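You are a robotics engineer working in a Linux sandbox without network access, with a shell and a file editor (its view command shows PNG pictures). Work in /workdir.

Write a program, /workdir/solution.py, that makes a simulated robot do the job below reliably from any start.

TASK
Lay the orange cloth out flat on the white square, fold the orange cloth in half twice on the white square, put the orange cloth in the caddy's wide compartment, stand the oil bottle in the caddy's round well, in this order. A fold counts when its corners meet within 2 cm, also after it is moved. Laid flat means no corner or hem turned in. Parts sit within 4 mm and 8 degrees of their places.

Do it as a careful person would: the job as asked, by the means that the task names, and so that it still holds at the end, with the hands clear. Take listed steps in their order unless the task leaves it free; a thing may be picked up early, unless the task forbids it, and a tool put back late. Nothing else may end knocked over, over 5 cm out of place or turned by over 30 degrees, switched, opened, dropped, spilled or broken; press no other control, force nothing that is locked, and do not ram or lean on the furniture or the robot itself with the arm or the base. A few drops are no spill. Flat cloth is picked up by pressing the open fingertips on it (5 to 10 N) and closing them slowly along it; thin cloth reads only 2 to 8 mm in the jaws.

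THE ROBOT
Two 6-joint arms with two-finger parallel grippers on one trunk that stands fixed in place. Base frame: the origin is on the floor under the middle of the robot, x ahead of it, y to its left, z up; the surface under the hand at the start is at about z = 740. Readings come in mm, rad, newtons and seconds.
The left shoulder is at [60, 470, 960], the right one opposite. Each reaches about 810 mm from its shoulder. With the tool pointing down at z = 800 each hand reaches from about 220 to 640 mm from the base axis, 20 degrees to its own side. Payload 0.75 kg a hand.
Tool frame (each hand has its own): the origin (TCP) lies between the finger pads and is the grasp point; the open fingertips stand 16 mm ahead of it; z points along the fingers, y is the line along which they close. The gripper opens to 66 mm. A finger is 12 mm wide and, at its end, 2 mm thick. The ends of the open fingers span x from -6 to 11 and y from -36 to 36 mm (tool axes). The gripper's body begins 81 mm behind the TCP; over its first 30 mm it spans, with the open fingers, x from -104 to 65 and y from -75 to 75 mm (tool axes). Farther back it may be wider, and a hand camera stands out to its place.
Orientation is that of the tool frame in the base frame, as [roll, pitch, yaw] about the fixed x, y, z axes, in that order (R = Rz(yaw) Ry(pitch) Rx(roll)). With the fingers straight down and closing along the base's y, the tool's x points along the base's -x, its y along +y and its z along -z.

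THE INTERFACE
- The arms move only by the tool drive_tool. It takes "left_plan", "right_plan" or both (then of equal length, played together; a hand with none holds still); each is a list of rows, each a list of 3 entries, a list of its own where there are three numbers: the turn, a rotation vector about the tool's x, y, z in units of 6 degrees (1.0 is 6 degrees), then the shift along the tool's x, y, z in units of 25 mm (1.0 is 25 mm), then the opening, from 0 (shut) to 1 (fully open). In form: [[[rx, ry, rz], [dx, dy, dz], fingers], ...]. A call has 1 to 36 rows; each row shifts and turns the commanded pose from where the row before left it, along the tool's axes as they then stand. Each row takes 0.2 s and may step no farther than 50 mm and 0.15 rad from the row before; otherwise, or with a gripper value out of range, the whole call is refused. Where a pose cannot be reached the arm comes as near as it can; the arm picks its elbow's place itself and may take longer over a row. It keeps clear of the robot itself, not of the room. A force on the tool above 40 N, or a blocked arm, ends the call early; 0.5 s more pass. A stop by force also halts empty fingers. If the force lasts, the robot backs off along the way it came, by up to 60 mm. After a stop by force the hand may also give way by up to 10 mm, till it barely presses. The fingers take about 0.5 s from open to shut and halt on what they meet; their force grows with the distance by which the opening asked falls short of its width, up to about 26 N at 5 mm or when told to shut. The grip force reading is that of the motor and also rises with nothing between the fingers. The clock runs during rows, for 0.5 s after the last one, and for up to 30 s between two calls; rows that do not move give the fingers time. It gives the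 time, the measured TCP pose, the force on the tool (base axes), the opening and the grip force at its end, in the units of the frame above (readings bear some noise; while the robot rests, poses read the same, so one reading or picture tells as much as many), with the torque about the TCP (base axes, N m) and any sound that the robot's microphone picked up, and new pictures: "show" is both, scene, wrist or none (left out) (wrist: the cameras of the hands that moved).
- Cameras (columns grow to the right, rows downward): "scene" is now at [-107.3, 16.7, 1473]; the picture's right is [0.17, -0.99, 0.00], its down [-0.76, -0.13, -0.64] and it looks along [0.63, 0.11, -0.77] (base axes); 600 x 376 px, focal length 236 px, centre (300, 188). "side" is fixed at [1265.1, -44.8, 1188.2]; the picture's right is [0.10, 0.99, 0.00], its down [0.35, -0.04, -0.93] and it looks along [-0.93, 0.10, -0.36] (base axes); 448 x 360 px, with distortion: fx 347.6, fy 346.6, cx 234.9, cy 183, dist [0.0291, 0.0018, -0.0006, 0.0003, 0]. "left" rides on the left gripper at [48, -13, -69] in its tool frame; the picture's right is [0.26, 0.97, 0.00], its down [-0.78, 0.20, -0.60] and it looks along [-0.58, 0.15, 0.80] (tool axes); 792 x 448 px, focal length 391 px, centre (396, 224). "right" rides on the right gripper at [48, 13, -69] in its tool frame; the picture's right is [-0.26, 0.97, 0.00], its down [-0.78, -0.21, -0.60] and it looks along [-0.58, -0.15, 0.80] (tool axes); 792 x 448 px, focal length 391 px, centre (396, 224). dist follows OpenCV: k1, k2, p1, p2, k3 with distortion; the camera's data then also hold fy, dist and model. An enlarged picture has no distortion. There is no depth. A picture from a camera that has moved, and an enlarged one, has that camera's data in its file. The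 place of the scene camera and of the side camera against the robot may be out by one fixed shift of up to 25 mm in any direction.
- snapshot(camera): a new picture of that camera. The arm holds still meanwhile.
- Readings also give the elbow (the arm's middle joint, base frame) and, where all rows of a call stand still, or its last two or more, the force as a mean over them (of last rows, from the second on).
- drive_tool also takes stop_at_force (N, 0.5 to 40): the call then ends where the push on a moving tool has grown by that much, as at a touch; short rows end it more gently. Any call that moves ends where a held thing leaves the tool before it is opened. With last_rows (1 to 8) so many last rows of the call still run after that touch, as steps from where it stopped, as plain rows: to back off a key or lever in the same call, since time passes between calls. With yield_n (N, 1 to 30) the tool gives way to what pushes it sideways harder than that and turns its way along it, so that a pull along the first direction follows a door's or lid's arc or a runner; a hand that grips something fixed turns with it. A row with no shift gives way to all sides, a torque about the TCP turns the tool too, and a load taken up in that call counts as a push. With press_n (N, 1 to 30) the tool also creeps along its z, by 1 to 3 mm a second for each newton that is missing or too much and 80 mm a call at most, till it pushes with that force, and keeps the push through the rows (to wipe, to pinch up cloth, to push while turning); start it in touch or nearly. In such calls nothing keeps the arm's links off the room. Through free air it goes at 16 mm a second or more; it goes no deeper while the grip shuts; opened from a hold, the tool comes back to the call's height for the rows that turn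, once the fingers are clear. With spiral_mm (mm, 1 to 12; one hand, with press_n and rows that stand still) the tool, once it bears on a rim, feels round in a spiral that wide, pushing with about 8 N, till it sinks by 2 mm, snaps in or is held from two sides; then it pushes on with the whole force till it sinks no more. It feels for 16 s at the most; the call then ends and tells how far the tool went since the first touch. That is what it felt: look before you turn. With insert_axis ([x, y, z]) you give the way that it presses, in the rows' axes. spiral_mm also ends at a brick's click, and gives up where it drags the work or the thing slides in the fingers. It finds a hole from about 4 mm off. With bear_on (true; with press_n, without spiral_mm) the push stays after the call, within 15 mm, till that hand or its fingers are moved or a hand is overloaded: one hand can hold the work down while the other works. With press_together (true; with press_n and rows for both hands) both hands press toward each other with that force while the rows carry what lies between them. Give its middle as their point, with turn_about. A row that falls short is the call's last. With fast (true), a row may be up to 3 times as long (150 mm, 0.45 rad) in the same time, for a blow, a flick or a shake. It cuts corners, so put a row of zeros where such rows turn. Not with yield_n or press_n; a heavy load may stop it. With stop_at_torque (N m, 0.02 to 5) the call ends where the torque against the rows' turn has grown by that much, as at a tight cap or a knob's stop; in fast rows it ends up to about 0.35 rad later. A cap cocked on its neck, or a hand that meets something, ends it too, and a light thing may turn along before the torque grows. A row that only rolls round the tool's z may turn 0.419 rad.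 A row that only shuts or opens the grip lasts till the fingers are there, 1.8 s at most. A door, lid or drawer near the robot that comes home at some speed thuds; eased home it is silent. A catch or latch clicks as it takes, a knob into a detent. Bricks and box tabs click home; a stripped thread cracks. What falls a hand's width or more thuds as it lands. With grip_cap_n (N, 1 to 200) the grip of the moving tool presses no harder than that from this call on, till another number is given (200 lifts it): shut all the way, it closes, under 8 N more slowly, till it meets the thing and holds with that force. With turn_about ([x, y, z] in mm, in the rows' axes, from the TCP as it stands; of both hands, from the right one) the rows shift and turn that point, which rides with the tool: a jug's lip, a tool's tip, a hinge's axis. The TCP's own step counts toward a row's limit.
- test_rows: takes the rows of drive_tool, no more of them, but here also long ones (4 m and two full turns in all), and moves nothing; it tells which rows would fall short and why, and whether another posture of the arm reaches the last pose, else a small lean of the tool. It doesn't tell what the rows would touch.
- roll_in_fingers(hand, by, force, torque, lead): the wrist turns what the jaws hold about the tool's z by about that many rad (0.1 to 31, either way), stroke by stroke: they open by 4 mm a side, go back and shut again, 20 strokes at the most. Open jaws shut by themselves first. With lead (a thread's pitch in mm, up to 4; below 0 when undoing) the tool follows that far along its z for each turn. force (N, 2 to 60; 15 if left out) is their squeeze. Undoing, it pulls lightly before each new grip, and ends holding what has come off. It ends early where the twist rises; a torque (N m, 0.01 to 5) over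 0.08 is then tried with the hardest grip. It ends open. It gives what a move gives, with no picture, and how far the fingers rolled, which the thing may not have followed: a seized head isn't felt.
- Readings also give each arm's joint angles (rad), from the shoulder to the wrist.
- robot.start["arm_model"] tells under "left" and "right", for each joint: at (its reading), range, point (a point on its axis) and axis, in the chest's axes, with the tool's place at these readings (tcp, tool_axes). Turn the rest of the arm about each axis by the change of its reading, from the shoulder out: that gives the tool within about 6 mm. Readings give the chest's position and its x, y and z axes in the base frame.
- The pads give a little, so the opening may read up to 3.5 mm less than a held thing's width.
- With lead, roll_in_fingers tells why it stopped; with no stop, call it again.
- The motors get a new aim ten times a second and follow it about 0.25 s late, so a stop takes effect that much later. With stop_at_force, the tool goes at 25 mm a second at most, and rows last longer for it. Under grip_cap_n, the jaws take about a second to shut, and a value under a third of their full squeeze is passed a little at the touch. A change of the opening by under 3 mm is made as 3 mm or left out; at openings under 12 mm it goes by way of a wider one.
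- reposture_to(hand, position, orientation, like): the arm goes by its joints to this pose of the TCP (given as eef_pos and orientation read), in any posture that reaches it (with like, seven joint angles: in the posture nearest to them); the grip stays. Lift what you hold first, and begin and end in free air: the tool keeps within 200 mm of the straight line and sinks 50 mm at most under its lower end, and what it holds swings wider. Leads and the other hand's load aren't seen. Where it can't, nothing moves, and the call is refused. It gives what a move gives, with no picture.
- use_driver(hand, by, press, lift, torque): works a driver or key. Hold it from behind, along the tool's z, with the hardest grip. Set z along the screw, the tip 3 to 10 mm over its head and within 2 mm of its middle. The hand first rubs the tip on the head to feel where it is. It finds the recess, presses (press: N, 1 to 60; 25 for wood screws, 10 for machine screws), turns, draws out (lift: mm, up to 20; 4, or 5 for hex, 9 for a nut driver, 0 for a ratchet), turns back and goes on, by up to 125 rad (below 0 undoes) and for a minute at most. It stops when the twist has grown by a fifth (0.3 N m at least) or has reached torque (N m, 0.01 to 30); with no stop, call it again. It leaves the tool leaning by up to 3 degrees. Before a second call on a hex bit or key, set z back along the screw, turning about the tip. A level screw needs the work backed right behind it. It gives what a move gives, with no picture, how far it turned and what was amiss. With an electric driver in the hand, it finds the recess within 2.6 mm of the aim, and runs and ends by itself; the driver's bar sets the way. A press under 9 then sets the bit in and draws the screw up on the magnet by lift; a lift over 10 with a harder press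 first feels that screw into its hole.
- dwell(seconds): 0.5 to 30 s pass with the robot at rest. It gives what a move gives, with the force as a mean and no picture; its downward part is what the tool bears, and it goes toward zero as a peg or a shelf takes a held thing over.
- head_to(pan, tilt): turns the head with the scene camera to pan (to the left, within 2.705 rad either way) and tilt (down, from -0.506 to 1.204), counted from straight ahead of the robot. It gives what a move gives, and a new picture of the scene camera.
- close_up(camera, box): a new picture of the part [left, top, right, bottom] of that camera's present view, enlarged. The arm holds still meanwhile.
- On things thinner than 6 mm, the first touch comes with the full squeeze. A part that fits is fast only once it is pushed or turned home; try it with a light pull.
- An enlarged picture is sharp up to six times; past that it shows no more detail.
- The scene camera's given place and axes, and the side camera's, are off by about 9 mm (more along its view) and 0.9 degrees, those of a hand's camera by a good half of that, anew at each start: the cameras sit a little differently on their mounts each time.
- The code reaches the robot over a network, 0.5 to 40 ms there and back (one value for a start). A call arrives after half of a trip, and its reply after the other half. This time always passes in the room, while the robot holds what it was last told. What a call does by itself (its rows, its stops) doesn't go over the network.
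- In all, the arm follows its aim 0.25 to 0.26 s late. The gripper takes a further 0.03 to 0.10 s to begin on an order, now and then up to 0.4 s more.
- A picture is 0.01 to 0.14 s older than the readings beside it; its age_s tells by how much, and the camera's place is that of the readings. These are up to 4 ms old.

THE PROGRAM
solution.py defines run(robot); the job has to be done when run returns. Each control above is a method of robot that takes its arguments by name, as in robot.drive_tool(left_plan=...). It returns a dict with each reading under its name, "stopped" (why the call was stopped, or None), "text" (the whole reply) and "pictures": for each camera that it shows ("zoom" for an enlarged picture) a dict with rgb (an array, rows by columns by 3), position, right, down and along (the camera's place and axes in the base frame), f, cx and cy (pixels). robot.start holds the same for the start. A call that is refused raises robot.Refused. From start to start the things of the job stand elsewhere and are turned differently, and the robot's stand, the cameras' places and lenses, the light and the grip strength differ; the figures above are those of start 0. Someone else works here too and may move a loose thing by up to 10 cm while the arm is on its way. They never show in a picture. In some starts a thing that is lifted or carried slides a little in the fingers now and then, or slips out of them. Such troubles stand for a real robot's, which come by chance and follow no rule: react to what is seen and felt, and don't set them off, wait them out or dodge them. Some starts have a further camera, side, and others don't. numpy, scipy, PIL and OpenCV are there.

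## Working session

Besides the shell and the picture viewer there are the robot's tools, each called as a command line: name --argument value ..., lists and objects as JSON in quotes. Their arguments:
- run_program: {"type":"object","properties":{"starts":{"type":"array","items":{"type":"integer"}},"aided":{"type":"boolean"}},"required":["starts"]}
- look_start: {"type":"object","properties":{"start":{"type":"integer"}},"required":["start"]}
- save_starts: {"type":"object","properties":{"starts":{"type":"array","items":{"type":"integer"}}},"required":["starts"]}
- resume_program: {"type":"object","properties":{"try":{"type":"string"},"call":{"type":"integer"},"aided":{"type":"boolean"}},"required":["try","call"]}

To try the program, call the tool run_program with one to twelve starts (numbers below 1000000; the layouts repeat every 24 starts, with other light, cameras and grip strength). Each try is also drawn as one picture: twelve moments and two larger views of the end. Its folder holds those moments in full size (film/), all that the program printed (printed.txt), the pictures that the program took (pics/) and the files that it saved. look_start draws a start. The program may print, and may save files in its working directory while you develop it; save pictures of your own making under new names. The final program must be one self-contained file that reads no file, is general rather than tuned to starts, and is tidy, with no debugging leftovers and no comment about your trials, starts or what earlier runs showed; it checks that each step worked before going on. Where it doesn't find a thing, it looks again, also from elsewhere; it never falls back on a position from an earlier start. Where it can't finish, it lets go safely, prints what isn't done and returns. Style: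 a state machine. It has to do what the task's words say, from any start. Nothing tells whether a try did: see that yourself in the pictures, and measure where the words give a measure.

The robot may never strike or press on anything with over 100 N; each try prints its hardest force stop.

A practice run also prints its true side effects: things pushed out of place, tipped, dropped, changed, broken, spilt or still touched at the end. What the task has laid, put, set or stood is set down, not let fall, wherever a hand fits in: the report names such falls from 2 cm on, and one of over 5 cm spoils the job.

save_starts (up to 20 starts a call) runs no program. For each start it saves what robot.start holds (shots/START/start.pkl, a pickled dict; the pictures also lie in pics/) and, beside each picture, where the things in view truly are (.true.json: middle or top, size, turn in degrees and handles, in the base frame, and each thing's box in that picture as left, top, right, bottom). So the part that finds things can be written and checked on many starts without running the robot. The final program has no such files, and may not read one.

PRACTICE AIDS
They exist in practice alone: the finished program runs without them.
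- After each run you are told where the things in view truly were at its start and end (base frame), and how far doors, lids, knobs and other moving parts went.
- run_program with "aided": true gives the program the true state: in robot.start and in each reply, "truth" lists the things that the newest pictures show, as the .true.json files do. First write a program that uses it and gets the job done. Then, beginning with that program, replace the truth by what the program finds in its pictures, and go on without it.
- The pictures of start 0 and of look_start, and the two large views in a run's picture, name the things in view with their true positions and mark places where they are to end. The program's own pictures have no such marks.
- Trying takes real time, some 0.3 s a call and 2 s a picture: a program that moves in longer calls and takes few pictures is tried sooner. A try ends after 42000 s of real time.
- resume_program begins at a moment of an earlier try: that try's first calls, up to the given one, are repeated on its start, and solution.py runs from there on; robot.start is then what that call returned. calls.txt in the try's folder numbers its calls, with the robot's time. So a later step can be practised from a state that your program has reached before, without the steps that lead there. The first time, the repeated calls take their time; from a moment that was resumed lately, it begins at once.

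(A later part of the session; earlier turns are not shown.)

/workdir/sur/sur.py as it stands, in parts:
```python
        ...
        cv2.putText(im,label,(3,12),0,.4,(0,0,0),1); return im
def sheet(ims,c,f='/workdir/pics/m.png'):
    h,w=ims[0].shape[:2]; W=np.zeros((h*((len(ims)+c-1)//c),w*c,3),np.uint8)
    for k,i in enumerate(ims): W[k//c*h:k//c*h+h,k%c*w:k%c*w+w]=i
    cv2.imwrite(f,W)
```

run_program --starts '[0,1,2,4,5,8,9,10,11,13,15,23]' --aided true

```text
start 0: the program ran to its end; ended at 184 s after 103 calls; force stops 0; side effects: none; picture: runs/007_start0/film.png
truly, at the start (base frame, mm): orange cloth middle [434.0, -340.0, 761.0], its own corners [[487.0, -353.0, 741.0], [456.0, -250.0, 741.0], [454.0, -362.0, 773.0], [384.0, -446.0, 742.0]], 22% lying open; white square top [450.0, 60.0, 740.0], turned -90.0 degrees; caddy's wide compartment top [425.0, 390.0, 746.0], turned -90.0 degrees; brown oil bottle middle [402.0, 564.0, 797.0], turned -81.0 degrees; wooden care caddy middle [450.0, 390.0, 760.0], turned -90.0 degrees
truly, at the end (base frame, mm): orange cloth middle [381.0, -141.0, 747.0], its own corners [[317.0, 49.0, 750.0], [451.0, -101.0, 741.0], [414.0, -347.0, 744.0], [457.0, -90.0, 751.0]], 41% lying open; white square top [450.0, 60.0, 740.0], turned -90.0 degrees; caddy's wide compartment top [425.0, 390.0, 746.0], turned -90.0 degrees; brown oil bottle middle [402.0, 564.0, 797.0], turned -81.0 degrees; wooden care caddy middle [450.0, 390.0, 760.0], turned -90.0 degrees

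start 1: the program ran to its end; ended at 177 s after 106 calls; force stops 0; side effects: none; picture: runs/007_start1/film.png
truly, at the start (base frame, mm): orange cloth middle [444.0, -402.0, 762.0], its own corners [[485.0, -389.0, 741.0], [419.0, -309.0, 741.0], [492.0, -358.0, 742.0], [392.0, -520.0, 743.0]], 21% lying open; white square top [500.0, 10.0, 740.0], turned -90.0 degrees; caddy's wide compartment top [475.0, 340.0, 746.0], turned -90.0 degrees; brown oil bottle middle [453.0, 483.0, 797.0], turned -90.0 degrees
truly, at the end (base frame, mm): orange cloth middle [517.0, 48.0, 747.0], its own corners [[402.0, 77.0, 741.0], [603.0, -85.0, 746.0], [421.0, 110.0, 741.0], [568.0, 154.0, 748.0]], 43% lying open; white square top [500.0, 10.0, 740.0], turned -90.0 degrees; caddy's wide compartment top [475.0, 340.0, 746.0], turned -90.0 degrees; brown oil bottle middle [453.0, 483.0, 797.0], turned -90.0 degrees; wooden care caddy middle [500.0, 340.0, 760.0], turned -90.0 degrees

start 2: the program ran to its end; ended at 189 s after 110 calls; force stops 0; side effects: none; picture: runs/007_start2/film.png
truly, at the start (base frame, mm): orange cloth middle [557.0, -337.0, 762.0], its own corners [[597.0, -345.0, 741.0], [550.0, -238.0, 741.0], [620.0, -320.0, 768.0], [531.0, -443.0, 741.0]], 19% lying open; white square top [550.0, 60.0, 740.0], turned -90.0 degrees; caddy's wide compartment top [525.0, 390.0, 746.0], turned -90.0 degrees; brown oil bottle middle [515.0, 556.0, 797.0], turned -88.0 degrees
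truly, at the end (base frame, mm): orange cloth middle [452.0, 66.0, 742.0], its own corners [[301.0, -81.0, 751.0], [577.0, -89.0, 741.0], [608.0, 216.0, 741.0], [314.0, 217.0, 748.0]], 96% lying open; white square top [550.0, 60.0, 740.0], turned -90.0 degrees; caddy's wide compartment top [525.0, 390.0, 746.0], turned -90.0 degrees; brown oil bottle middle [515.0, 556.0, 797.0], turned -88.0 degrees; wooden care caddy middle [550.0, 390.0, 760.0], turned -90.0 degrees

start 4: the program ran to its end; ended at 181 s after 120 calls; force stops 0; side effects: none; picture: runs/007_start4/film.png
truly, at the start (base frame, mm): orange cloth middle [479.0, -332.0, 763.0], its own corners [[532.0, -323.0, 741.0], [464.0, -260.0, 741.0], [529.0, -320.0, 780.0], [444.0, -459.0, 741.0]], 20% lying open; white square top [450.0, 10.0, 740.0], turned -90.0 degrees; caddy's wide compartment top [425.0, 340.0, 746.0], turned -90.0 degrees; brown oil bottle middle [432.0, 479.0, 797.0], turned -87.0 degrees; wooden care caddy middle [450.0, 340.0, 760.0], turned -90.0 degrees
truly, at the end (base frame, mm): orange cloth middle [508.0, 27.0, 745.0], its own corners [[418.0, 42.0, 741.0], [596.0, -167.0, 744.0], [337.0, 7.0, 743.0], [523.0, 208.0, 741.0]], 62% lying open; white square top [450.0, 10.0, 740.0], turned -90.0 degrees; caddy's wide compartment top [425.0, 340.0, 746.0], turned -90.0 degrees; brown oil bottle middle [432.0, 479.0, 797.0], turned -87.0 degrees; wooden care caddy middle [450.0, 340.0, 760.0], turned -90.0 degrees

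start 5: the program ran to its end; ended at 171 s after 92 calls; force stops 0; side effects: none; picture: runs/007_start5/film.png
truly, at the start (base frame, mm): orange cloth middle [519.0, -290.0, 761.0], its own corners [[554.0, -300.0, 741.0], [524.0, -194.0, 744.0], [572.0, -290.0, 769.0], [472.0, -413.0, 741.0]], 21% lying open; white square top [500.0, 110.0, 740.0], turned -90.0 degrees; caddy's wide compartment top [475.0, 440.0, 746.0], turned -90.0 degrees; brown oil bottle middle [514.0, 602.0, 797.0], turned -68.0 degrees; wooden care caddy middle [500.0, 440.0, 760.0], turned -90.0 degrees
truly, at the end (base frame, mm): orange cloth middle [541.0, 22.0, 745.0], its own corners [[390.0, 16.0, 743.0], [596.0, -131.0, 761.0], [461.0, 50.0, 747.0], [562.0, 218.0, 748.0]], 56% lying open; white square top [500.0, 110.0, 740.0], turned -90.0 degrees; caddy's wide compartment top [475.0, 440.0, 746.0], turned -90.0 degrees; brown oil bottle middle [514.0, 602.0, 797.0], turned -68.0 degrees; wooden care caddy middle [500.0, 440.0, 760.0], turned -90.0 degrees

start 8: the program ran to its end; ended at 178 s after 106 calls; force stops 0; side effects: none; picture: runs/007_start8/film.png
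truly, at the start (base frame, mm): orange cloth middle [425.0, -413.0, 761.0], its own corners [[472.0, -408.0, 741.0], [423.0, -323.0, 741.0], [482.0, -367.0, 764.0], [349.0, -492.0, 742.0]], 20% lying open; white square top [400.0, 10.0, 740.0], turned -90.0 degrees; caddy's wide compartment top [375.0, 340.0, 746.0], turned -90.0 degrees; brown oil bottle middle [348.0, 506.0, 797.0], turned -120.0 degrees; wooden care caddy middle [400.0, 340.0, 760.0], turned -90.0 degrees
truly, at the end (base frame, mm): orange cloth middle [433.0, -134.0, 748.0], its own corners [[602.0, -165.0, 746.0], [348.0, -117.0, 753.0], [517.0, -55.0, 741.0], [340.0, -44.0, 741.0]], 38% lying open; white square top [400.0, 10.0, 740.0], turned -90.0 degrees; caddy's wide compartment top [375.0, 340.0, 746.0], turned -90.0 degrees; brown oil bottle middle [348.0, 506.0, 797.0], turned -120.0 degrees; wooden care caddy middle [400.0, 340.0, 760.0], turned -90.0 degrees

start 9: the program ran to its end; ended at 173 s after 104 calls; force stops 0; side effects: none; picture: runs/007_start9/film.png
truly, at the start (base frame, mm): orange cloth middle [476.0, -311.0, 761.0], its own corners [[512.0, -328.0, 741.0], [482.0, -206.0, 742.0], [535.0, -262.0, 770.0], [392.0, -409.0, 741.0]], 21% lying open; white square top [550.0, 60.0, 740.0], turned -90.0 degrees; caddy's wide compartment top [525.0, 390.0, 746.0], turned -90.0 degrees; brown oil bottle middle [563.0, 564.0, 797.0], turned -68.0 degrees
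truly, at the end (base frame, mm): orange cloth middle [409.0, -158.0, 747.0], its own corners [[489.0, -156.0, 741.0], [403.0, -353.0, 764.0], [539.0, -103.0, 741.0], [321.0, -38.0, 776.0]], 49% lying open; white square top [550.0, 60.0, 740.0], turned -90.0 degrees; caddy's wide compartment top [525.0, 390.0, 746.0], turned -90.0 degrees; brown oil bottle middle [563.0, 564.0, 797.0], turned -68.0 degrees; wooden care caddy middle [550.0, 390.0, 760.0], turned -90.0 degrees

start 10: the program ran to its end; ended at 175 s after 115 calls; force stops 0; side effects: none; picture: runs/007_start10/film.png
truly, at the start (base frame, mm): orange cloth middle [535.0, -362.0, 762.0], its own corners [[576.0, -358.0, 741.0], [517.0, -273.0, 741.0], [608.0, -326.0, 783.0], [471.0, -487.0, 741.0]], 22% lying open; white square top [600.0, 10.0, 740.0], turned -90.0 degrees; caddy's wide compartment top [575.0, 340.0, 746.0], turned -90.0 degrees; brown oil bottle middle [597.0, 520.0, 797.0], turned -93.0 degrees
truly, at the end (base frame, mm): orange cloth middle [571.0, 13.0, 741.0], its own corners [[721.0, -135.0, 746.0], [720.0, 151.0, 741.0], [421.0, 165.0, 741.0], [425.0, -120.0, 741.0]], 98% lying open; white square top [600.0, 10.0, 740.0], turned -90.0 degrees; caddy's wide compartment top [575.0, 340.0, 746.0], turned -90.0 degrees; brown oil bottle middle [597.0, 520.0, 797.0], turned -93.0 degrees; wooden care caddy middle [600.0, 340.0, 760.0], turned -90.0 degrees

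start 11: the program ran to its end; ended at 183 s after 120 calls; force stops 0; side effects: none; picture: runs/007_start11/film.png
truly, at the start (base frame, mm): orange cloth middle [500.0, -407.0, 759.0], its own corners [[553.0, -402.0, 741.0], [499.0, -300.0, 741.0], [449.0, -411.0, 776.0], [479.0, -518.0, 741.0]], 26% lying open; white square top [500.0, -90.0, 740.0], turned -90.0 degrees; caddy's wide compartment top [475.0, 240.0, 746.0], turned -90.0 degrees; brown oil bottle middle [464.0, 423.0, 797.0], turned -123.0 degrees
truly, at the end (base frame, mm): orange cloth middle [542.0, -59.0, 743.0], its own corners [[595.0, -265.0, 752.0], [464.0, -22.0, 757.0], [537.0, 137.0, 761.0], [398.0, -89.0, 754.0]], 59% lying open; white square top [500.0, -90.0, 740.0], turned -90.0 degrees; caddy's wide compartment top [475.0, 240.0, 746.0], turned -90.0 degrees; brown oil bottle middle [464.0, 423.0, 797.0], turned -123.0 degrees; wooden care caddy middle [500.0, 240.0, 760.0], turned -90.0 degrees

start 13: the program ran to its end; ended at 174 s after 101 calls; force stops 0; side effects: none; picture: runs/007_start13/film.png
truly, at the start (base frame, mm): orange cloth middle [493.0, -355.0, 760.0], its own corners [[526.0, -351.0, 741.0], [468.0, -251.0, 741.0], [531.0, -281.0, 757.0], [457.0, -427.0, 773.0]], 24% lying open; white square top [550.0, 10.0, 740.0], turned -90.0 degrees; caddy's wide compartment top [525.0, 340.0, 746.0], turned -90.0 degrees; brown oil bottle middle [532.0, 502.0, 797.0], turned -74.0 degrees; wooden care caddy middle [550.0, 340.0, 760.0], turned -90.0 degrees
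truly, at the end (base frame, mm): orange cloth middle [523.0, 29.0, 744.0], its own corners [[344.0, -27.0, 752.0], [594.0, -176.0, 746.0], [483.0, 81.0, 742.0], [512.0, 209.0, 758.0]], 73% lying open; white square top [550.0, 10.0, 740.0], turned -90.0 degrees; caddy's wide compartment top [525.0, 340.0, 746.0], turned -90.0 degrees; brown oil bottle middle [532.0, 502.0, 797.0], turned -74.0 degrees; wooden care caddy middle [550.0, 340.0, 760.0], turned -90.0 degrees

start 15: the program ran to its end; ended at 184 s after 115 calls; force stops 0; side effects: none; picture: runs/007_start15/film.png
truly, at the start (base frame, mm): orange cloth middle [441.0, -340.0, 759.0], its own corners [[483.0, -342.0, 741.0], [428.0, -242.0, 741.0], [504.0, -328.0, 779.0], [363.0, -446.0, 741.0]], 21% lying open; white square top [400.0, 10.0, 740.0], turned -90.0 degrees; caddy's wide compartment top [375.0, 340.0, 746.0], turned -90.0 degrees; brown oil bottle middle [386.0, 507.0, 797.0], turned -117.0 degrees; wooden care caddy middle [400.0, 340.0, 760.0], turned -90.0 degrees
truly, at the end (base frame, mm): orange cloth middle [512.0, 45.0, 743.0], its own corners [[333.0, -28.0, 741.0], [444.0, 235.0, 741.0], [518.0, 129.0, 748.0], [613.0, -131.0, 756.0]], 77% lying open; white square top [400.0, 10.0, 740.0], turned -90.0 degrees; caddy's wide compartment top [374.0, 347.0, 746.0], turned -90.0 degrees; brown oil bottle middle [386.0, 507.0, 797.0], turned -117.0 degrees; wooden care caddy middle [399.0, 347.0, 760.0], turned -90.0 degrees

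start 23: the program ran to its end; ended at 184 s after 108 calls; force stops 0; side effects: none; picture: runs/007_start23/film.png
truly, at the start (base frame, mm): orange cloth middle [555.0, -325.0, 757.0], its own corners [[602.0, -327.0, 741.0], [532.0, -243.0, 741.0], [492.0, -267.0, 744.0], [532.0, -482.0, 741.0]], 27% lying open; white square top [600.0, 10.0, 740.0], turned -90.0 degrees; caddy's wide compartment top [575.0, 340.0, 746.0], turned -90.0 degrees; brown oil bottle middle [586.0, 497.0, 797.0], turned -94.0 degrees
truly, at the end (base frame, mm): orange cloth middle [555.0, 29.0, 746.0], its own corners [[439.0, 57.0, 741.0], [574.0, 162.0, 744.0], [400.0, 27.0, 742.0], [607.0, -168.0, 741.0]], 49% lying open; white square top [600.0, 10.0, 740.0], turned -90.0 degrees; caddy's wide compartment top [575.0, 340.0, 746.0], turned -90.0 degrees; brown oil bottle middle [586.0, 497.0, 797.0], turned -94.0 degrees; wooden care caddy middle [600.0, 340.0, 760.0], turned -90.0 degrees
```

```bash
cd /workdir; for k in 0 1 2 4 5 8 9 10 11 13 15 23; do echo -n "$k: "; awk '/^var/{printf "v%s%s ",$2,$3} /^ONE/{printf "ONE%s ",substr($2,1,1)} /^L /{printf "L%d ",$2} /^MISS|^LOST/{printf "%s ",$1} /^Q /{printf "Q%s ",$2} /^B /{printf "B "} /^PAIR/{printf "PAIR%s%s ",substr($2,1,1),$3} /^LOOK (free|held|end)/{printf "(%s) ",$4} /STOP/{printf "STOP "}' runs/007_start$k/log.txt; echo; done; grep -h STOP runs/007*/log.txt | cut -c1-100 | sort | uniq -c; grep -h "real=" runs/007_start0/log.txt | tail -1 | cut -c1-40
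cat > ms.sh <<'E'
#!/bin/sh
# ms.sh RUN START... : one strip per start of the table looks
cd /workdir; r=$1; shift; python3 - $r "$@" <<'P'
import sys,glob,cv2,numpy as np,os
r=sys.argv[1]; ims=[]; C=int(os.environ.get('C',7)); w=1820//C; h=int(w*.66); pat=os.environ.get('P','free held end').split()
for k in sys.argv[2:]:
    fs=[f for f in sorted(glob.glob(f'runs/{r}_start{k}/[aw]*.jpg'),key=lambda f:os.path.basename(f)[1:]) if any('_'+p in os.path.basename(f) for p in pat)]
    for f in fs:
        i=cv2.imread(f); q=min(w/i.shape[1],h/i.shape[0]); i=cv2.resize(i,None,fx=q,fy=q,interpolation=cv2.INTER_AREA); t=np.zeros((h,w,3),np.uint8); t[:min(h,i.shape[0]),:min(w,i.shape[1])]=i[:h,:w]
        cv2.putText(t,k+':'+os.path.basename(f)[1:-4],(2,11),0,.42,(255,0,0),1); ims.append(t)
    while len(ims)%C and not os.environ.get('T'): ims.append(np.zeros((h,w,3),np.uint8))
while len(ims)%C: ims.append(np.zeros((h,w,3),np.uint8))
cv2.imwrite(os.environ.get('O','pics/m.png'),np.vstack([np.hstack(ims[i:i+C]) for i in range(0,len(ims),C)]))
P
E
chmod +x ms.sh; C=6 T=1 P="free held end tri. spread" ./ms.sh 007 0 1 2
```

```text
0: v00 (0.25) ONET L398 (0.40) Q1 (0.79) B STOP (0.38) ONEF L241 (0.31) ONET L411 (0.43) Q1 (0.60) B (0.65) ONET L383 (0.41) 
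1: v12 (0.22) ONET L337 (0.39) ONET L391 (0.48) Q0 (0.64) B (0.88) ONET L389 (0.38) Q0 (0.34) Q1 STOP (0.47) Q0 STOP (0.46) 
2: v01 (0.23) ONET L398 (0.64) Q0 (0.61) B STOP LOST (0.40) ONEF L374 (0.37) Q0 (0.50) B STOP (0.82) PAIRFtip LOST (1.01) PAIRTtip (0.99) 
4: v11 (0.28) ONEF L322 (0.47) ONET L399 (0.58) Q1 (0.54) B MISS (0.55) B (0.85) PAIRThem MISS (0.84) PAIRThem STOP LOST (0.41) ONET L397 (0.53) Q1 (0.68) 
5: v01 (0.24) ONET L401 (0.61) B STOP STOP STOP STOP LOST (0.43) ONET L368 (0.51) Q0 (0.62) B (0.89) ONEF L351 (0.54) Q0 (0.60) 
8: v01 (0.21) ONET L349 (0.38) ONET L231 (0.29) ONET L385 (0.59) Q1 (0.69) B (0.81) ONET L396 (0.46) Q1 (0.65) Q0 STOP STOP (0.35) 
9: v10 (0.23) ONET L406 (0.42) B MISS (0.42) B MISS (0.42) B MISS (0.42) B MISS (0.44) B MISS (0.46) B MISS (0.47) (0.47) ONET LOST (0.49) ONET MISS (0.49) ONET MISS (0.49) ONET MISS (0.48) 
10: v00 (0.24) ONET L384 (0.48) Q0 (0.55) B MISS (0.54) B MISS (0.54) B MISS (0.54) B MISS (0.54) B MISS (0.54) B MISS (0.54) B (1.00) PAIRTtip (1.01) PAIRTtip MISS (1.02) 
11: v01 (0.30) ONET L410 (0.53) Q0 STOP STOP STOP STOP (0.67) Q1 STOP STOP STOP STOP (0.61) B (0.85) PAIRTtip MISS (0.87) ONET STOP LOST (0.89) ONET L391 (0.51) Q0 (0.63) Q1 (0.60) 
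13: v00 (0.26) ONET L349 (0.63) ONET L398 (0.64) Q1 (0.48) B (0.79) ONEF L344 (0.63) ONET L381 (0.79) Q1 (0.79) B MISS (0.79) 
15: v00 (0.22) ONET L398 (0.47) Q0 STOP STOP (0.31) Q1 STOP (0.29) Q0 STOP (0.49) B STOP (0.36) ONEF L404 (0.47) B STOP (0.81) PAIRTtip MISS (0.81) ONET STOP LOST (0.81) 
23: v02 (0.32) ONET MISS (0.32) ONET L468 (0.33) ONET L371 (0.44) ONET MISS (0.44) ONET STOP LOST (0.45) PAIRFtip MISS (0.45) PAIRFtip MISS (0.45) ONET MISS (0.44) ONET L385 (0.45) Q0 (0.54) 
      4   STOP drive_tool None ["left hand out of reach, approached as far as the arm can: row 1 (row 1: the
      1   STOP drive_tool None ["left hand out of reach, approached as far as the arm can: row 2 (row 2: the
      5   STOP drive_tool None ['left hand out of reach, approached as far as the arm can: row 1 (row 1: joi
      2   STOP drive_tool None ['left hand out of reach, approached as far as the arm can: row 1 (row 1: the
      1   STOP drive_tool None ['left hand out of reach, approached as far as the arm can: row 3 (row 3: joi
      2   STOP drive_tool None ['left hand out of reach, approached as far as the arm can: row 4 (row 4: joi
      1   STOP drive_tool None ['right hand out of reach, approached as far as the arm can: row 1 (row 1: jo
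      4   STOP drive_tool None ['right hand out of reach, approached as far as the arm can: row 1 (row 1: th
      6   STOP drive_tool stopped in row 4 (left hand): the held thing left the tool; the commanded pose is 
      2   STOP drive_tool stopped in row 4 (right hand): the held thing left the tool; the commanded pose is
      1   STOP drive_tool stopped in row 8 (right hand): the held thing left the tool; the commanded pose is
kite     t=180.4 real=1690 | r at[ 407.4
```

View /workdir/pics/m.png

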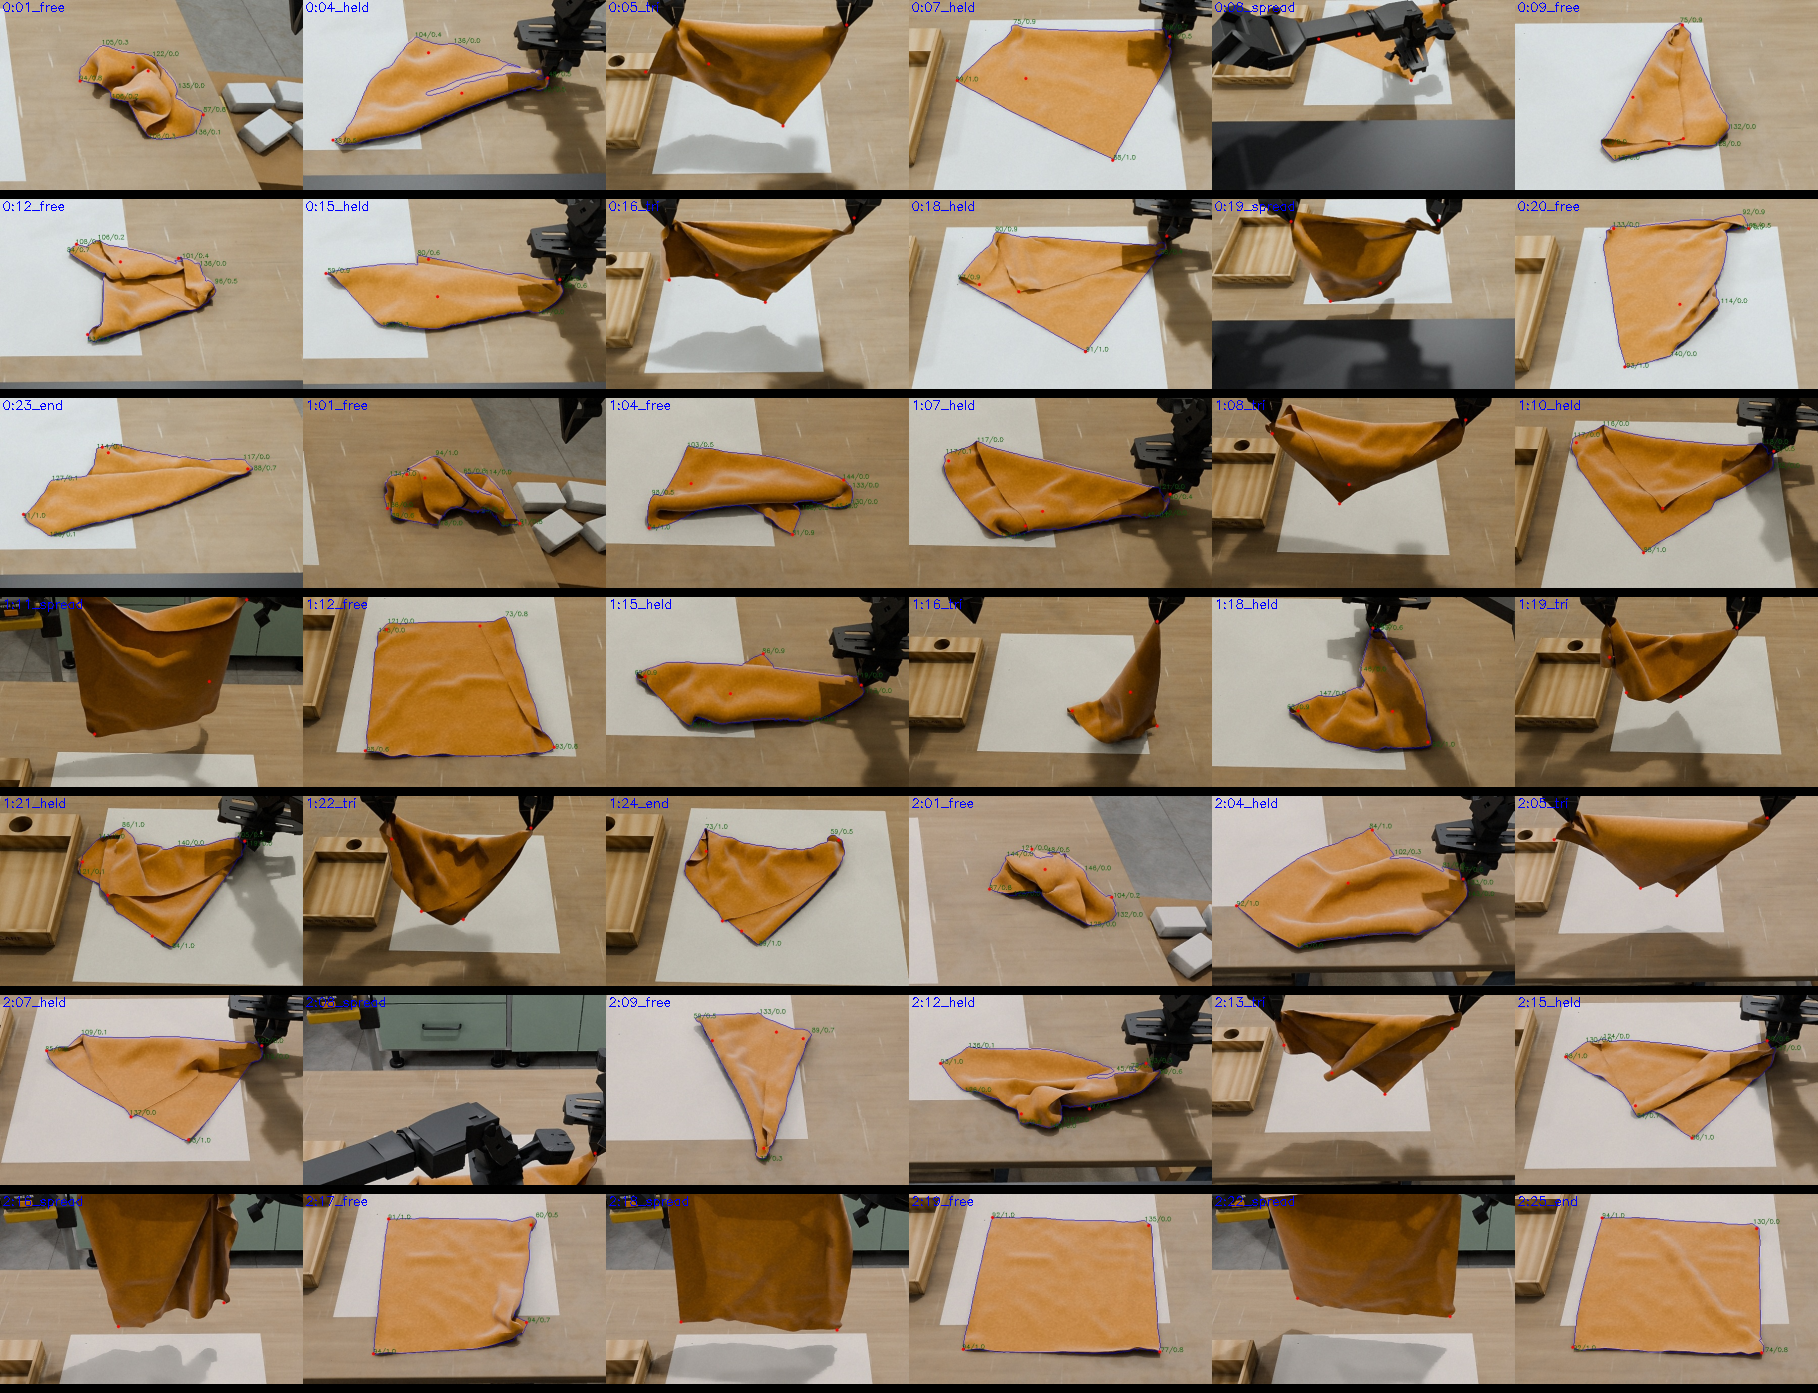

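```bash
cd /workdir; grep -h STOP runs/007*/log.txt | grep -v "held thing" | cut -c30-330 | sort | uniq -c | head -12; echo; for k in 10 9; do grep -A2 "^B \|^PAIR" runs/007_start$k/log.txt | cut -c1-210 | grep -v "^--" | head -28; done; C=5 T=1 P="down shut undown unopen" ./ms.sh 007 10 4 2 11 15
```

```text
      2  hand out of reach, approached as far as the arm can: row 1 (row 1: joint 2 at its end (1 is at the shoulder); short by 10.0 mm and 0.017 rad)']
      1  hand out of reach, approached as far as the arm can: row 1 (row 1: joint 2 at its end (1 is at the shoulder); short by 16.0 mm and 0.017 rad)']
      1  hand out of reach, approached as far as the arm can: row 1 (row 1: joint 2 at its end (1 is at the shoulder); short by 17.0 mm and 0.017 rad)']
      1  hand out of reach, approached as far as the arm can: row 1 (row 1: joint 2 at its end (1 is at the shoulder); short by 38.0 mm and 0.0 rad)']
      1  hand out of reach, approached as far as the arm can: row 1 (row 1: the arm can't take that pose from this posture; short by 0.0 mm and 0.052 rad)"]
      1  hand out of reach, approached as far as the arm can: row 1 (row 1: the arm is stretched; short by 12.0 mm and 0.0 rad)']
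      1  hand out of reach, approached as far as the arm can: row 1 (row 1: the arm is stretched; short by 17.0 mm and 0.0 rad)']
      1  hand out of reach, approached as far as the arm can: row 1 (row 1: the arm would meet the robot's body; short by 12.0 mm and 0.035 rad)"]
      1  hand out of reach, approached as far as the arm can: row 1 (row 1: the arm would meet the robot's body; short by 13.0 mm and 0.052 rad)"]
      1  hand out of reach, approached as far as the arm can: row 1 (row 1: the arm would meet the robot's body; short by 15.0 mm and 0.052 rad)"]
      1  hand out of reach, approached as far as the arm can: row 2 (row 2: the arm would meet the robot's body; short by 6.0 mm and 0.0 rad)"]
      1  hand out of reach, approached as far as the arm can: row 3 (row 3: joint 2 at its end (1 is at the shoulder); short by 3.0 mm and 0.0 rad)']

B [405.7  24.4] 0.0
down     t=59.5 real=651 | l at[409.5  26.7 740.4] lag[8.1 9.5 0.2] F[-8.8 13.2  9.9] w30.4 off[ 3.8  4.8 -0.1]
shut     t=61.0 real=674 | l at[417.9  20.2 740.6] lag[1.5 3.2 0.4] F[-9.7 11.2 11. ] w0.0 off[12.2 -1.7  0.1]
B [407.1  21.7] 0.0
down     t=71.1 real=800 | l at[412.1  21.5 740.3] lag[ 8.6  9.2 -0.3] F[-10.3  15.1  11.7] w29.7 off[ 5.2  2.3 -0.2]
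shut     t=72.6 real=822 | l at[420.5  16.2 740.5] lag[ 2.   5.  -0.1] F[-13.2  15.4  10.2] w0.0 off[13.6 -3.   0. ]
B [402.9  16.4] 0.0
down     t=82.9 real=934 | l at[405.1  16.5 739.7] lag[3.1 6.7 0.6] F[-9.6 13.5 11.3] w29.4 off[ 2.4  2.5 -0.8]
shut     t=84.4 real=952 | l at[417.   11.2 740. ] lag[0.1 2.6 0.9] F[-13.2  15.7  10.7] w0.0 off[14.3 -2.8 -0.5]
B [400.7  14.3] 0.0
down     t=94.7 real=1067 | l at[404.7  16.9 739.9] lag[ 8.5 10.4  1.2] F[-10.5  14.   11.8] w29.7 off[ 4.2  5.  -0.6]
shut     t=96.3 real=1089 | l at[414.6   9.3 740. ] lag[3.4 4.2 1.3] F[-6.9  8.2 11.7] w0.0 off[14.1 -2.6 -0.5]
B [397.7  10.9] 0.0
down     t=106.5 real=1199 | l at[401.2  12.2 739.7] lag[6.3 9.4 2.2] F[-9.6 14.3 11.2] w29.7 off[ 3.6  3.8 -0.8]
shut     t=108.0 real=1218 | l at[412.1   5.  739.8] lag[2.2 3.1 2.3] F[-13.3  14.9  11.6] w0.0 off[14.5 -3.4 -0.7]
B [395.8   6.1] 0.0
down     t=118.1 real=1331 | l at[399.9   8.2 739.9] lag[ 8.9 11.3  0.2] F[-8.9 14.1  9.5] w30.1 off[ 4.2  4.6 -0.6]
shut     t=119.7 real=1358 | l at[409.1   0.7 740.1] lag[3.  4.2 0.4] F[-13.1  17.6   9.8] w0.0 off[13.3 -2.8 -0.4]
B [389.8  -1.4] 0.0
down     t=129.3 real=1468 | l at[395.    1.2 739.7] lag[10.5 10.2  0.2] F[-9.7 13.8 10.5] w29.7 off[ 5.   5.  -0.8]
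shut     t=130.8 real=1486 | l at[402.4  -4.5 739.7] lag[2.9 3.1 0.2] F[-12.   15.8   9. ] w2.1 off[12.4 -0.7 -0.8]
PAIR True tip 298.3825033312339 [array([604.7, 152.4]), array([ 618. , -127.1])] [np.float64(0.24), np.float64(0.36)]
down     t=147.4 real=1593 | l at[613.6 150.8 744.1] lag[6.2 7.4 3.9] F[-1.5  1.8  7.7] w30.1 off[3.5 3.1 1.4] | r at[ 626.2 -119.6  743.4] lag[4.  2.3 8.7] F[3.2 2.1 5.2] w30.1 off[ 2.5  1.3 -0.3]
shut     t=148.9 real=1611 | l at[607.  142.3 743.3] lag[ 9.4 10.2  3.1] F[12.6 -6.6  5.9] w1.8 off[-3.  -5.5  0.6] | r at[ 618.9 -111.4  742.7] lag[7.9 0.4 8. ] F[19.  11.   5.2] w1.8 off[-4.7  9.4 -1. ]
PAIR True tip 289.95149342370394 [array([436.9, 159.1]), array([ 433.6, -111.4])] [np.float64(0.0), np.float64(0.0)]
down     t=167.0 real=1729 | l at[442.5 163.8 740.9] lag[7.2 9.9 6.6] F[-8.7  8.8 14.2] w29.4 off[3.7 3.1 0.4] | r at[ 437.7 -110.3  739.5] lag[ 4.   6.9 10.6] F[-2.2 -2.3  9.2] w29.4 off[ 2.2  2.8 -1. ]
shut     t=168.6 real=1748 | l at[452.1 150.8 740.8] lag[7.2 8.4 6.5] F[-9.9  8.9 14. ] w0.0 off[13.3 -9.9  0.3] | r at[ 446.3 -102.1  739.8] lag[ 2.4  4.2 11. ] F[ -9.6 -10.2   9.9] w2.1 off[10.8 11.  -0.7]
B [482.7 -86.2] 0.58
down     t=43.5 real=327 | l at[489.2 -91.7 746. ] lag[ 2.6  6.2 -5. ] F[-13.6  16.2   8.6] w29.6 off[2.9 1.2 0.5]
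shut     t=45.1 real=345 | l at[484.5 -94.7 745.6] lag[11.1 10.3 -5.3] F[ 4.  -2.2  7.1] w0.0 off[-1.8 -1.9  0.2]
B [486.9 -90.9] 0.62
down     t=55.1 real=475 | l at[494.9 -94.7 746.5] lag[ 5.3 10.1 -7.6] F[-10.2  12.7   8.1] w29.6 off[4.6 2.6 0.8]
shut     t=57.1 real=506 | l at[ 487.1 -100.5  746.1] lag[10.6 11.5 -7.9] F[0.1 2.1 3.9] w0.0 off[-3.3 -3.2  0.4]
B [488.1 -97. ] 0.68
down     t=67.1 real=654 | l at[ 495.  -101.3  746.9] lag[ 6.2  8.3 -8.5] F[-8.2  8.4  5.3] w29.3 off[4.  2.  0.8]
shut     t=68.7 real=672 | l at[ 488.9 -105.1  746.4] lag[13.9 10.7 -9. ] F[ 15.5 -15.5   1.9] w0.0 off[-2.  -1.7  0.2]
B [488.6 -99.1] 0.68
down     t=78.5 real=787 | l at[ 494.2 -105.   746.6] lag[ 1.8  5.8 -9. ] F[-12.7  14.6   9.2] w29.6 off[2.8 0.5 0.5]
shut     t=80.0 real=803 | l at[ 490.7 -105.2  746.3] lag[12.  11.6 -9.3] F[-2.9  5.2  6.2] w0.0 off[-0.7  0.3  0.2]
B [ 505.3 -100.2] 0.78
down     t=90.2 real=903 | l at[ 510.6 -106.2  747.9] lag[ 1.   6.9 -8.6] F[-4.9  4.9  5.1] w29.6 off[ 2.9 -0.1  1.1]
shut     t=91.7 real=920 | l at[ 508.2 -106.3  747.1] lag[12.4 12.6 -9.3] F[ 13.7 -12.4   2. ] w0.0 off[ 0.5 -0.2  0.3]
B [ 512.3 -103.6] 0.8
down     t=101.7 real=1019 | l at[ 520.4 -108.3  748. ] lag[ 4.1  8.9 -8.3] F[-11.8  11.9   9.3] w30.4 off[5.3 0.9 1.1]
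shut     t=103.2 real=1036 | l at[ 516.1 -111.3  747.6] lag[13.  12.8 -8.7] F[ 13.6 -11.2   1. ] w0.0 off[ 0.9 -2.1  0.6]
```

View /workdir/pics/m.png

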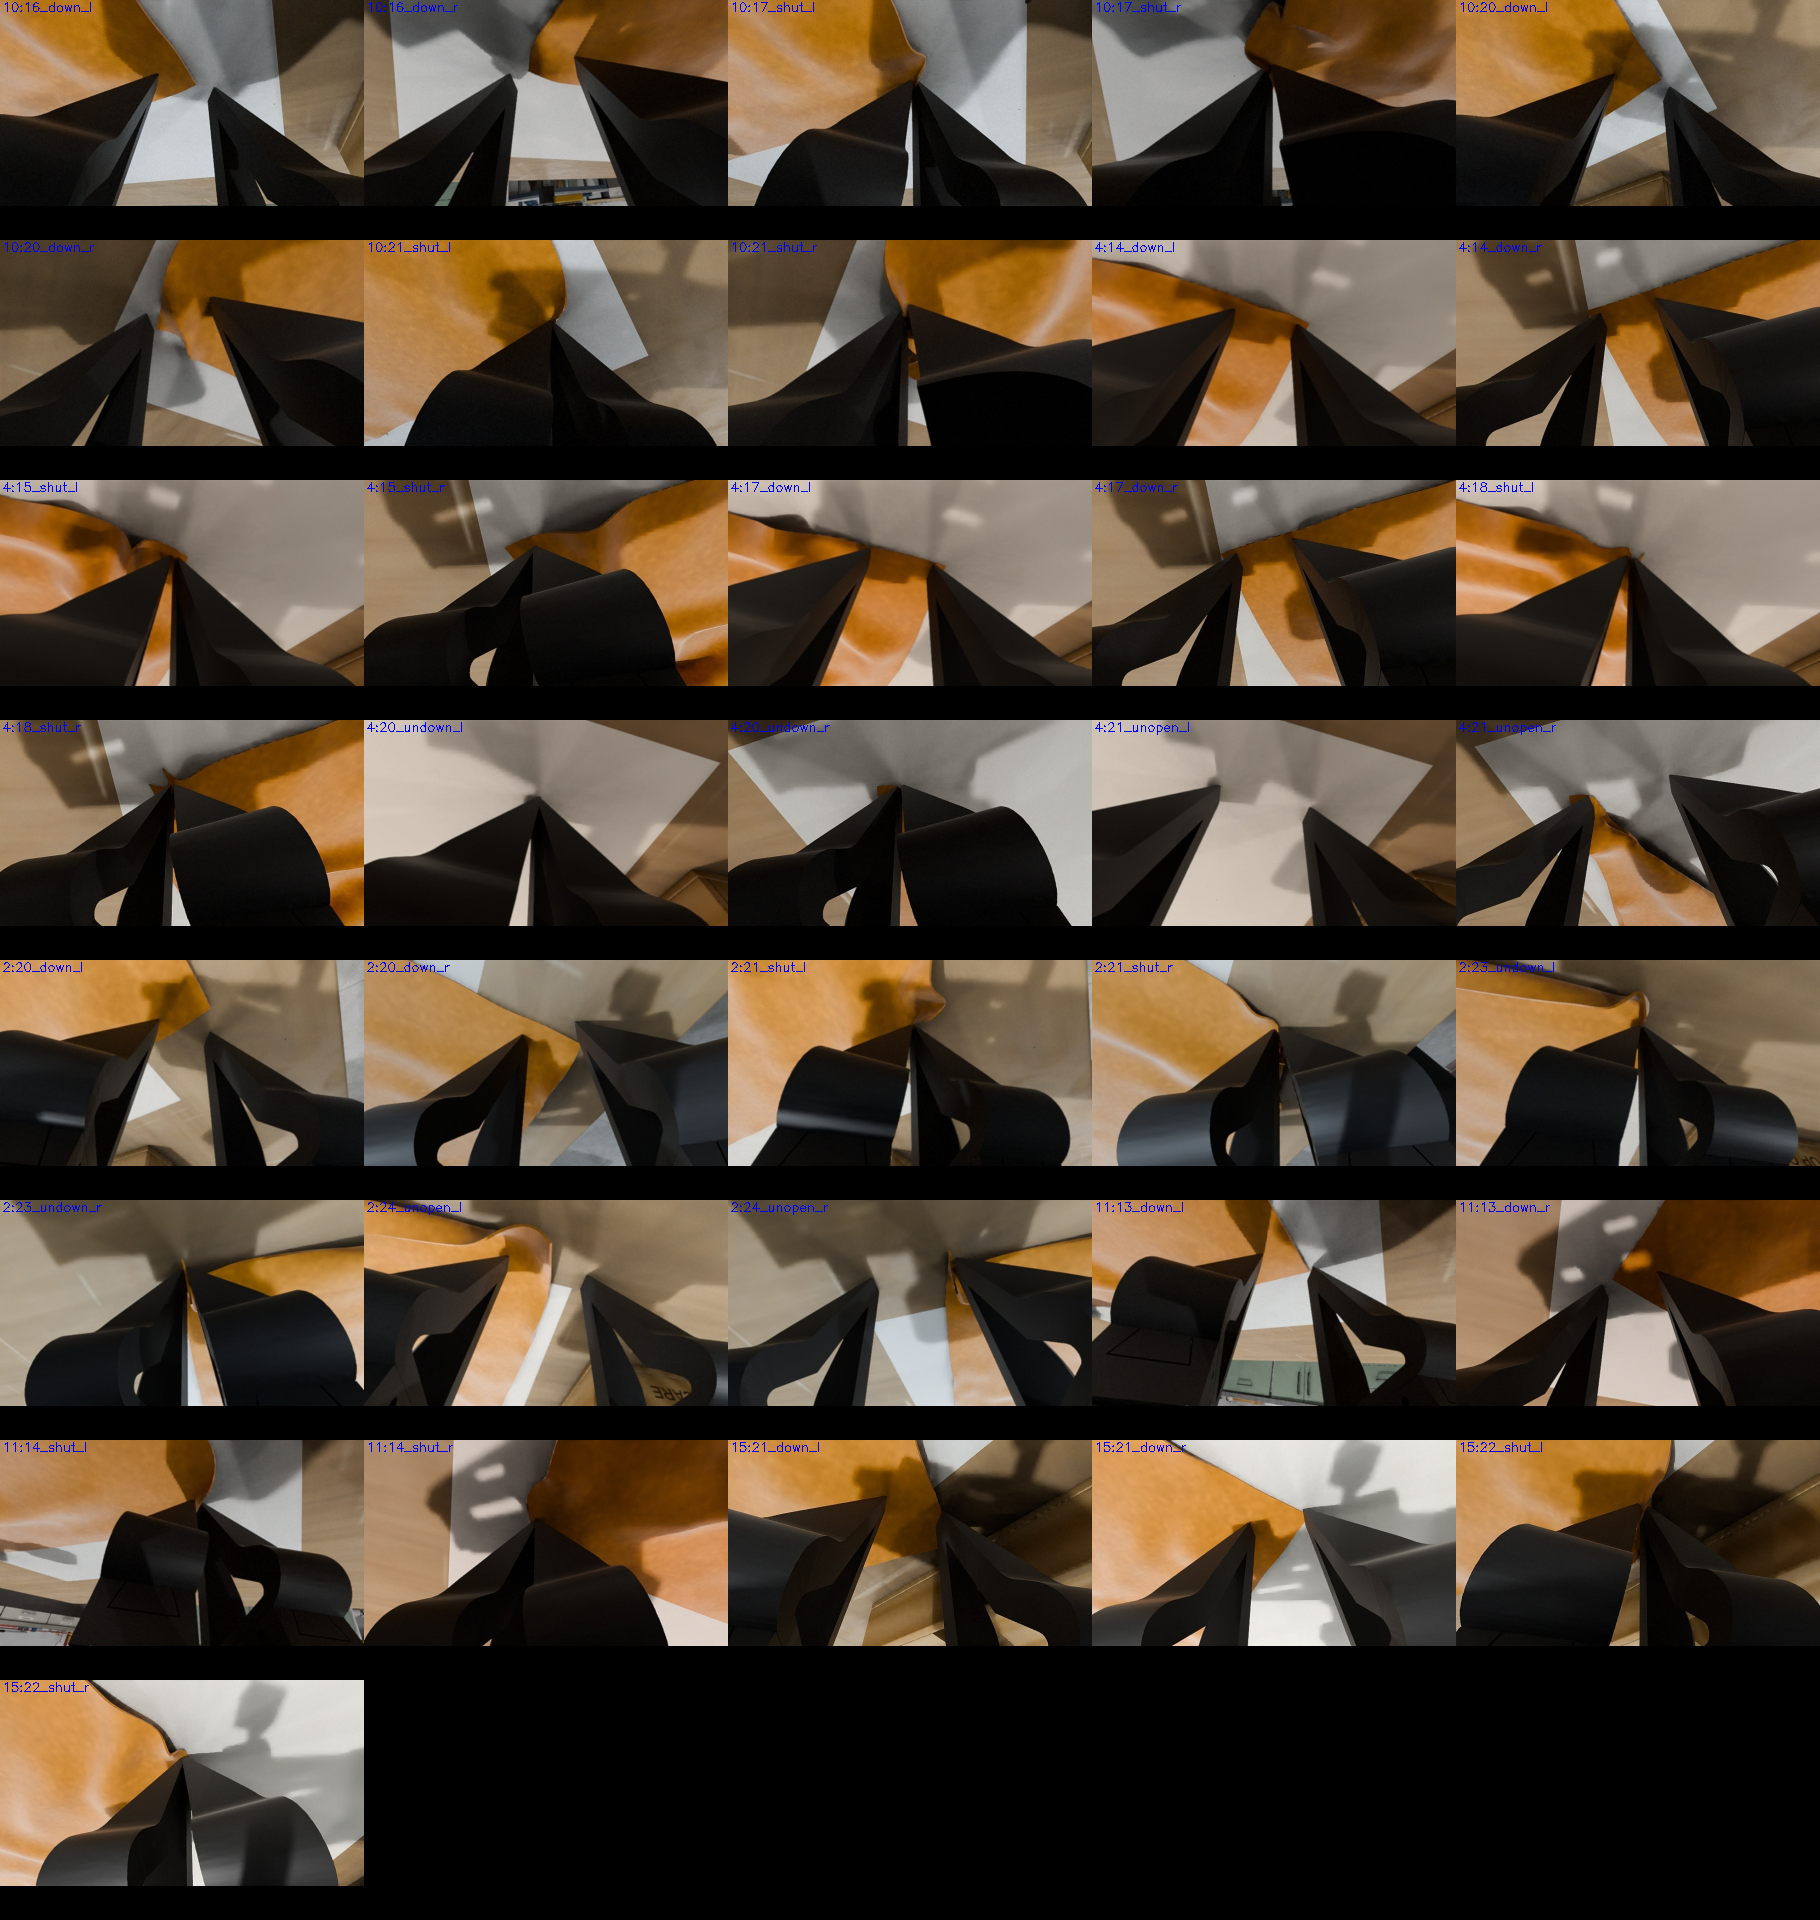

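```bash
cd /workdir; C=7 T=1 P="free held end" ./ms.sh 007 4 5 8 11 13 15 23
```

```text
(no output)
```

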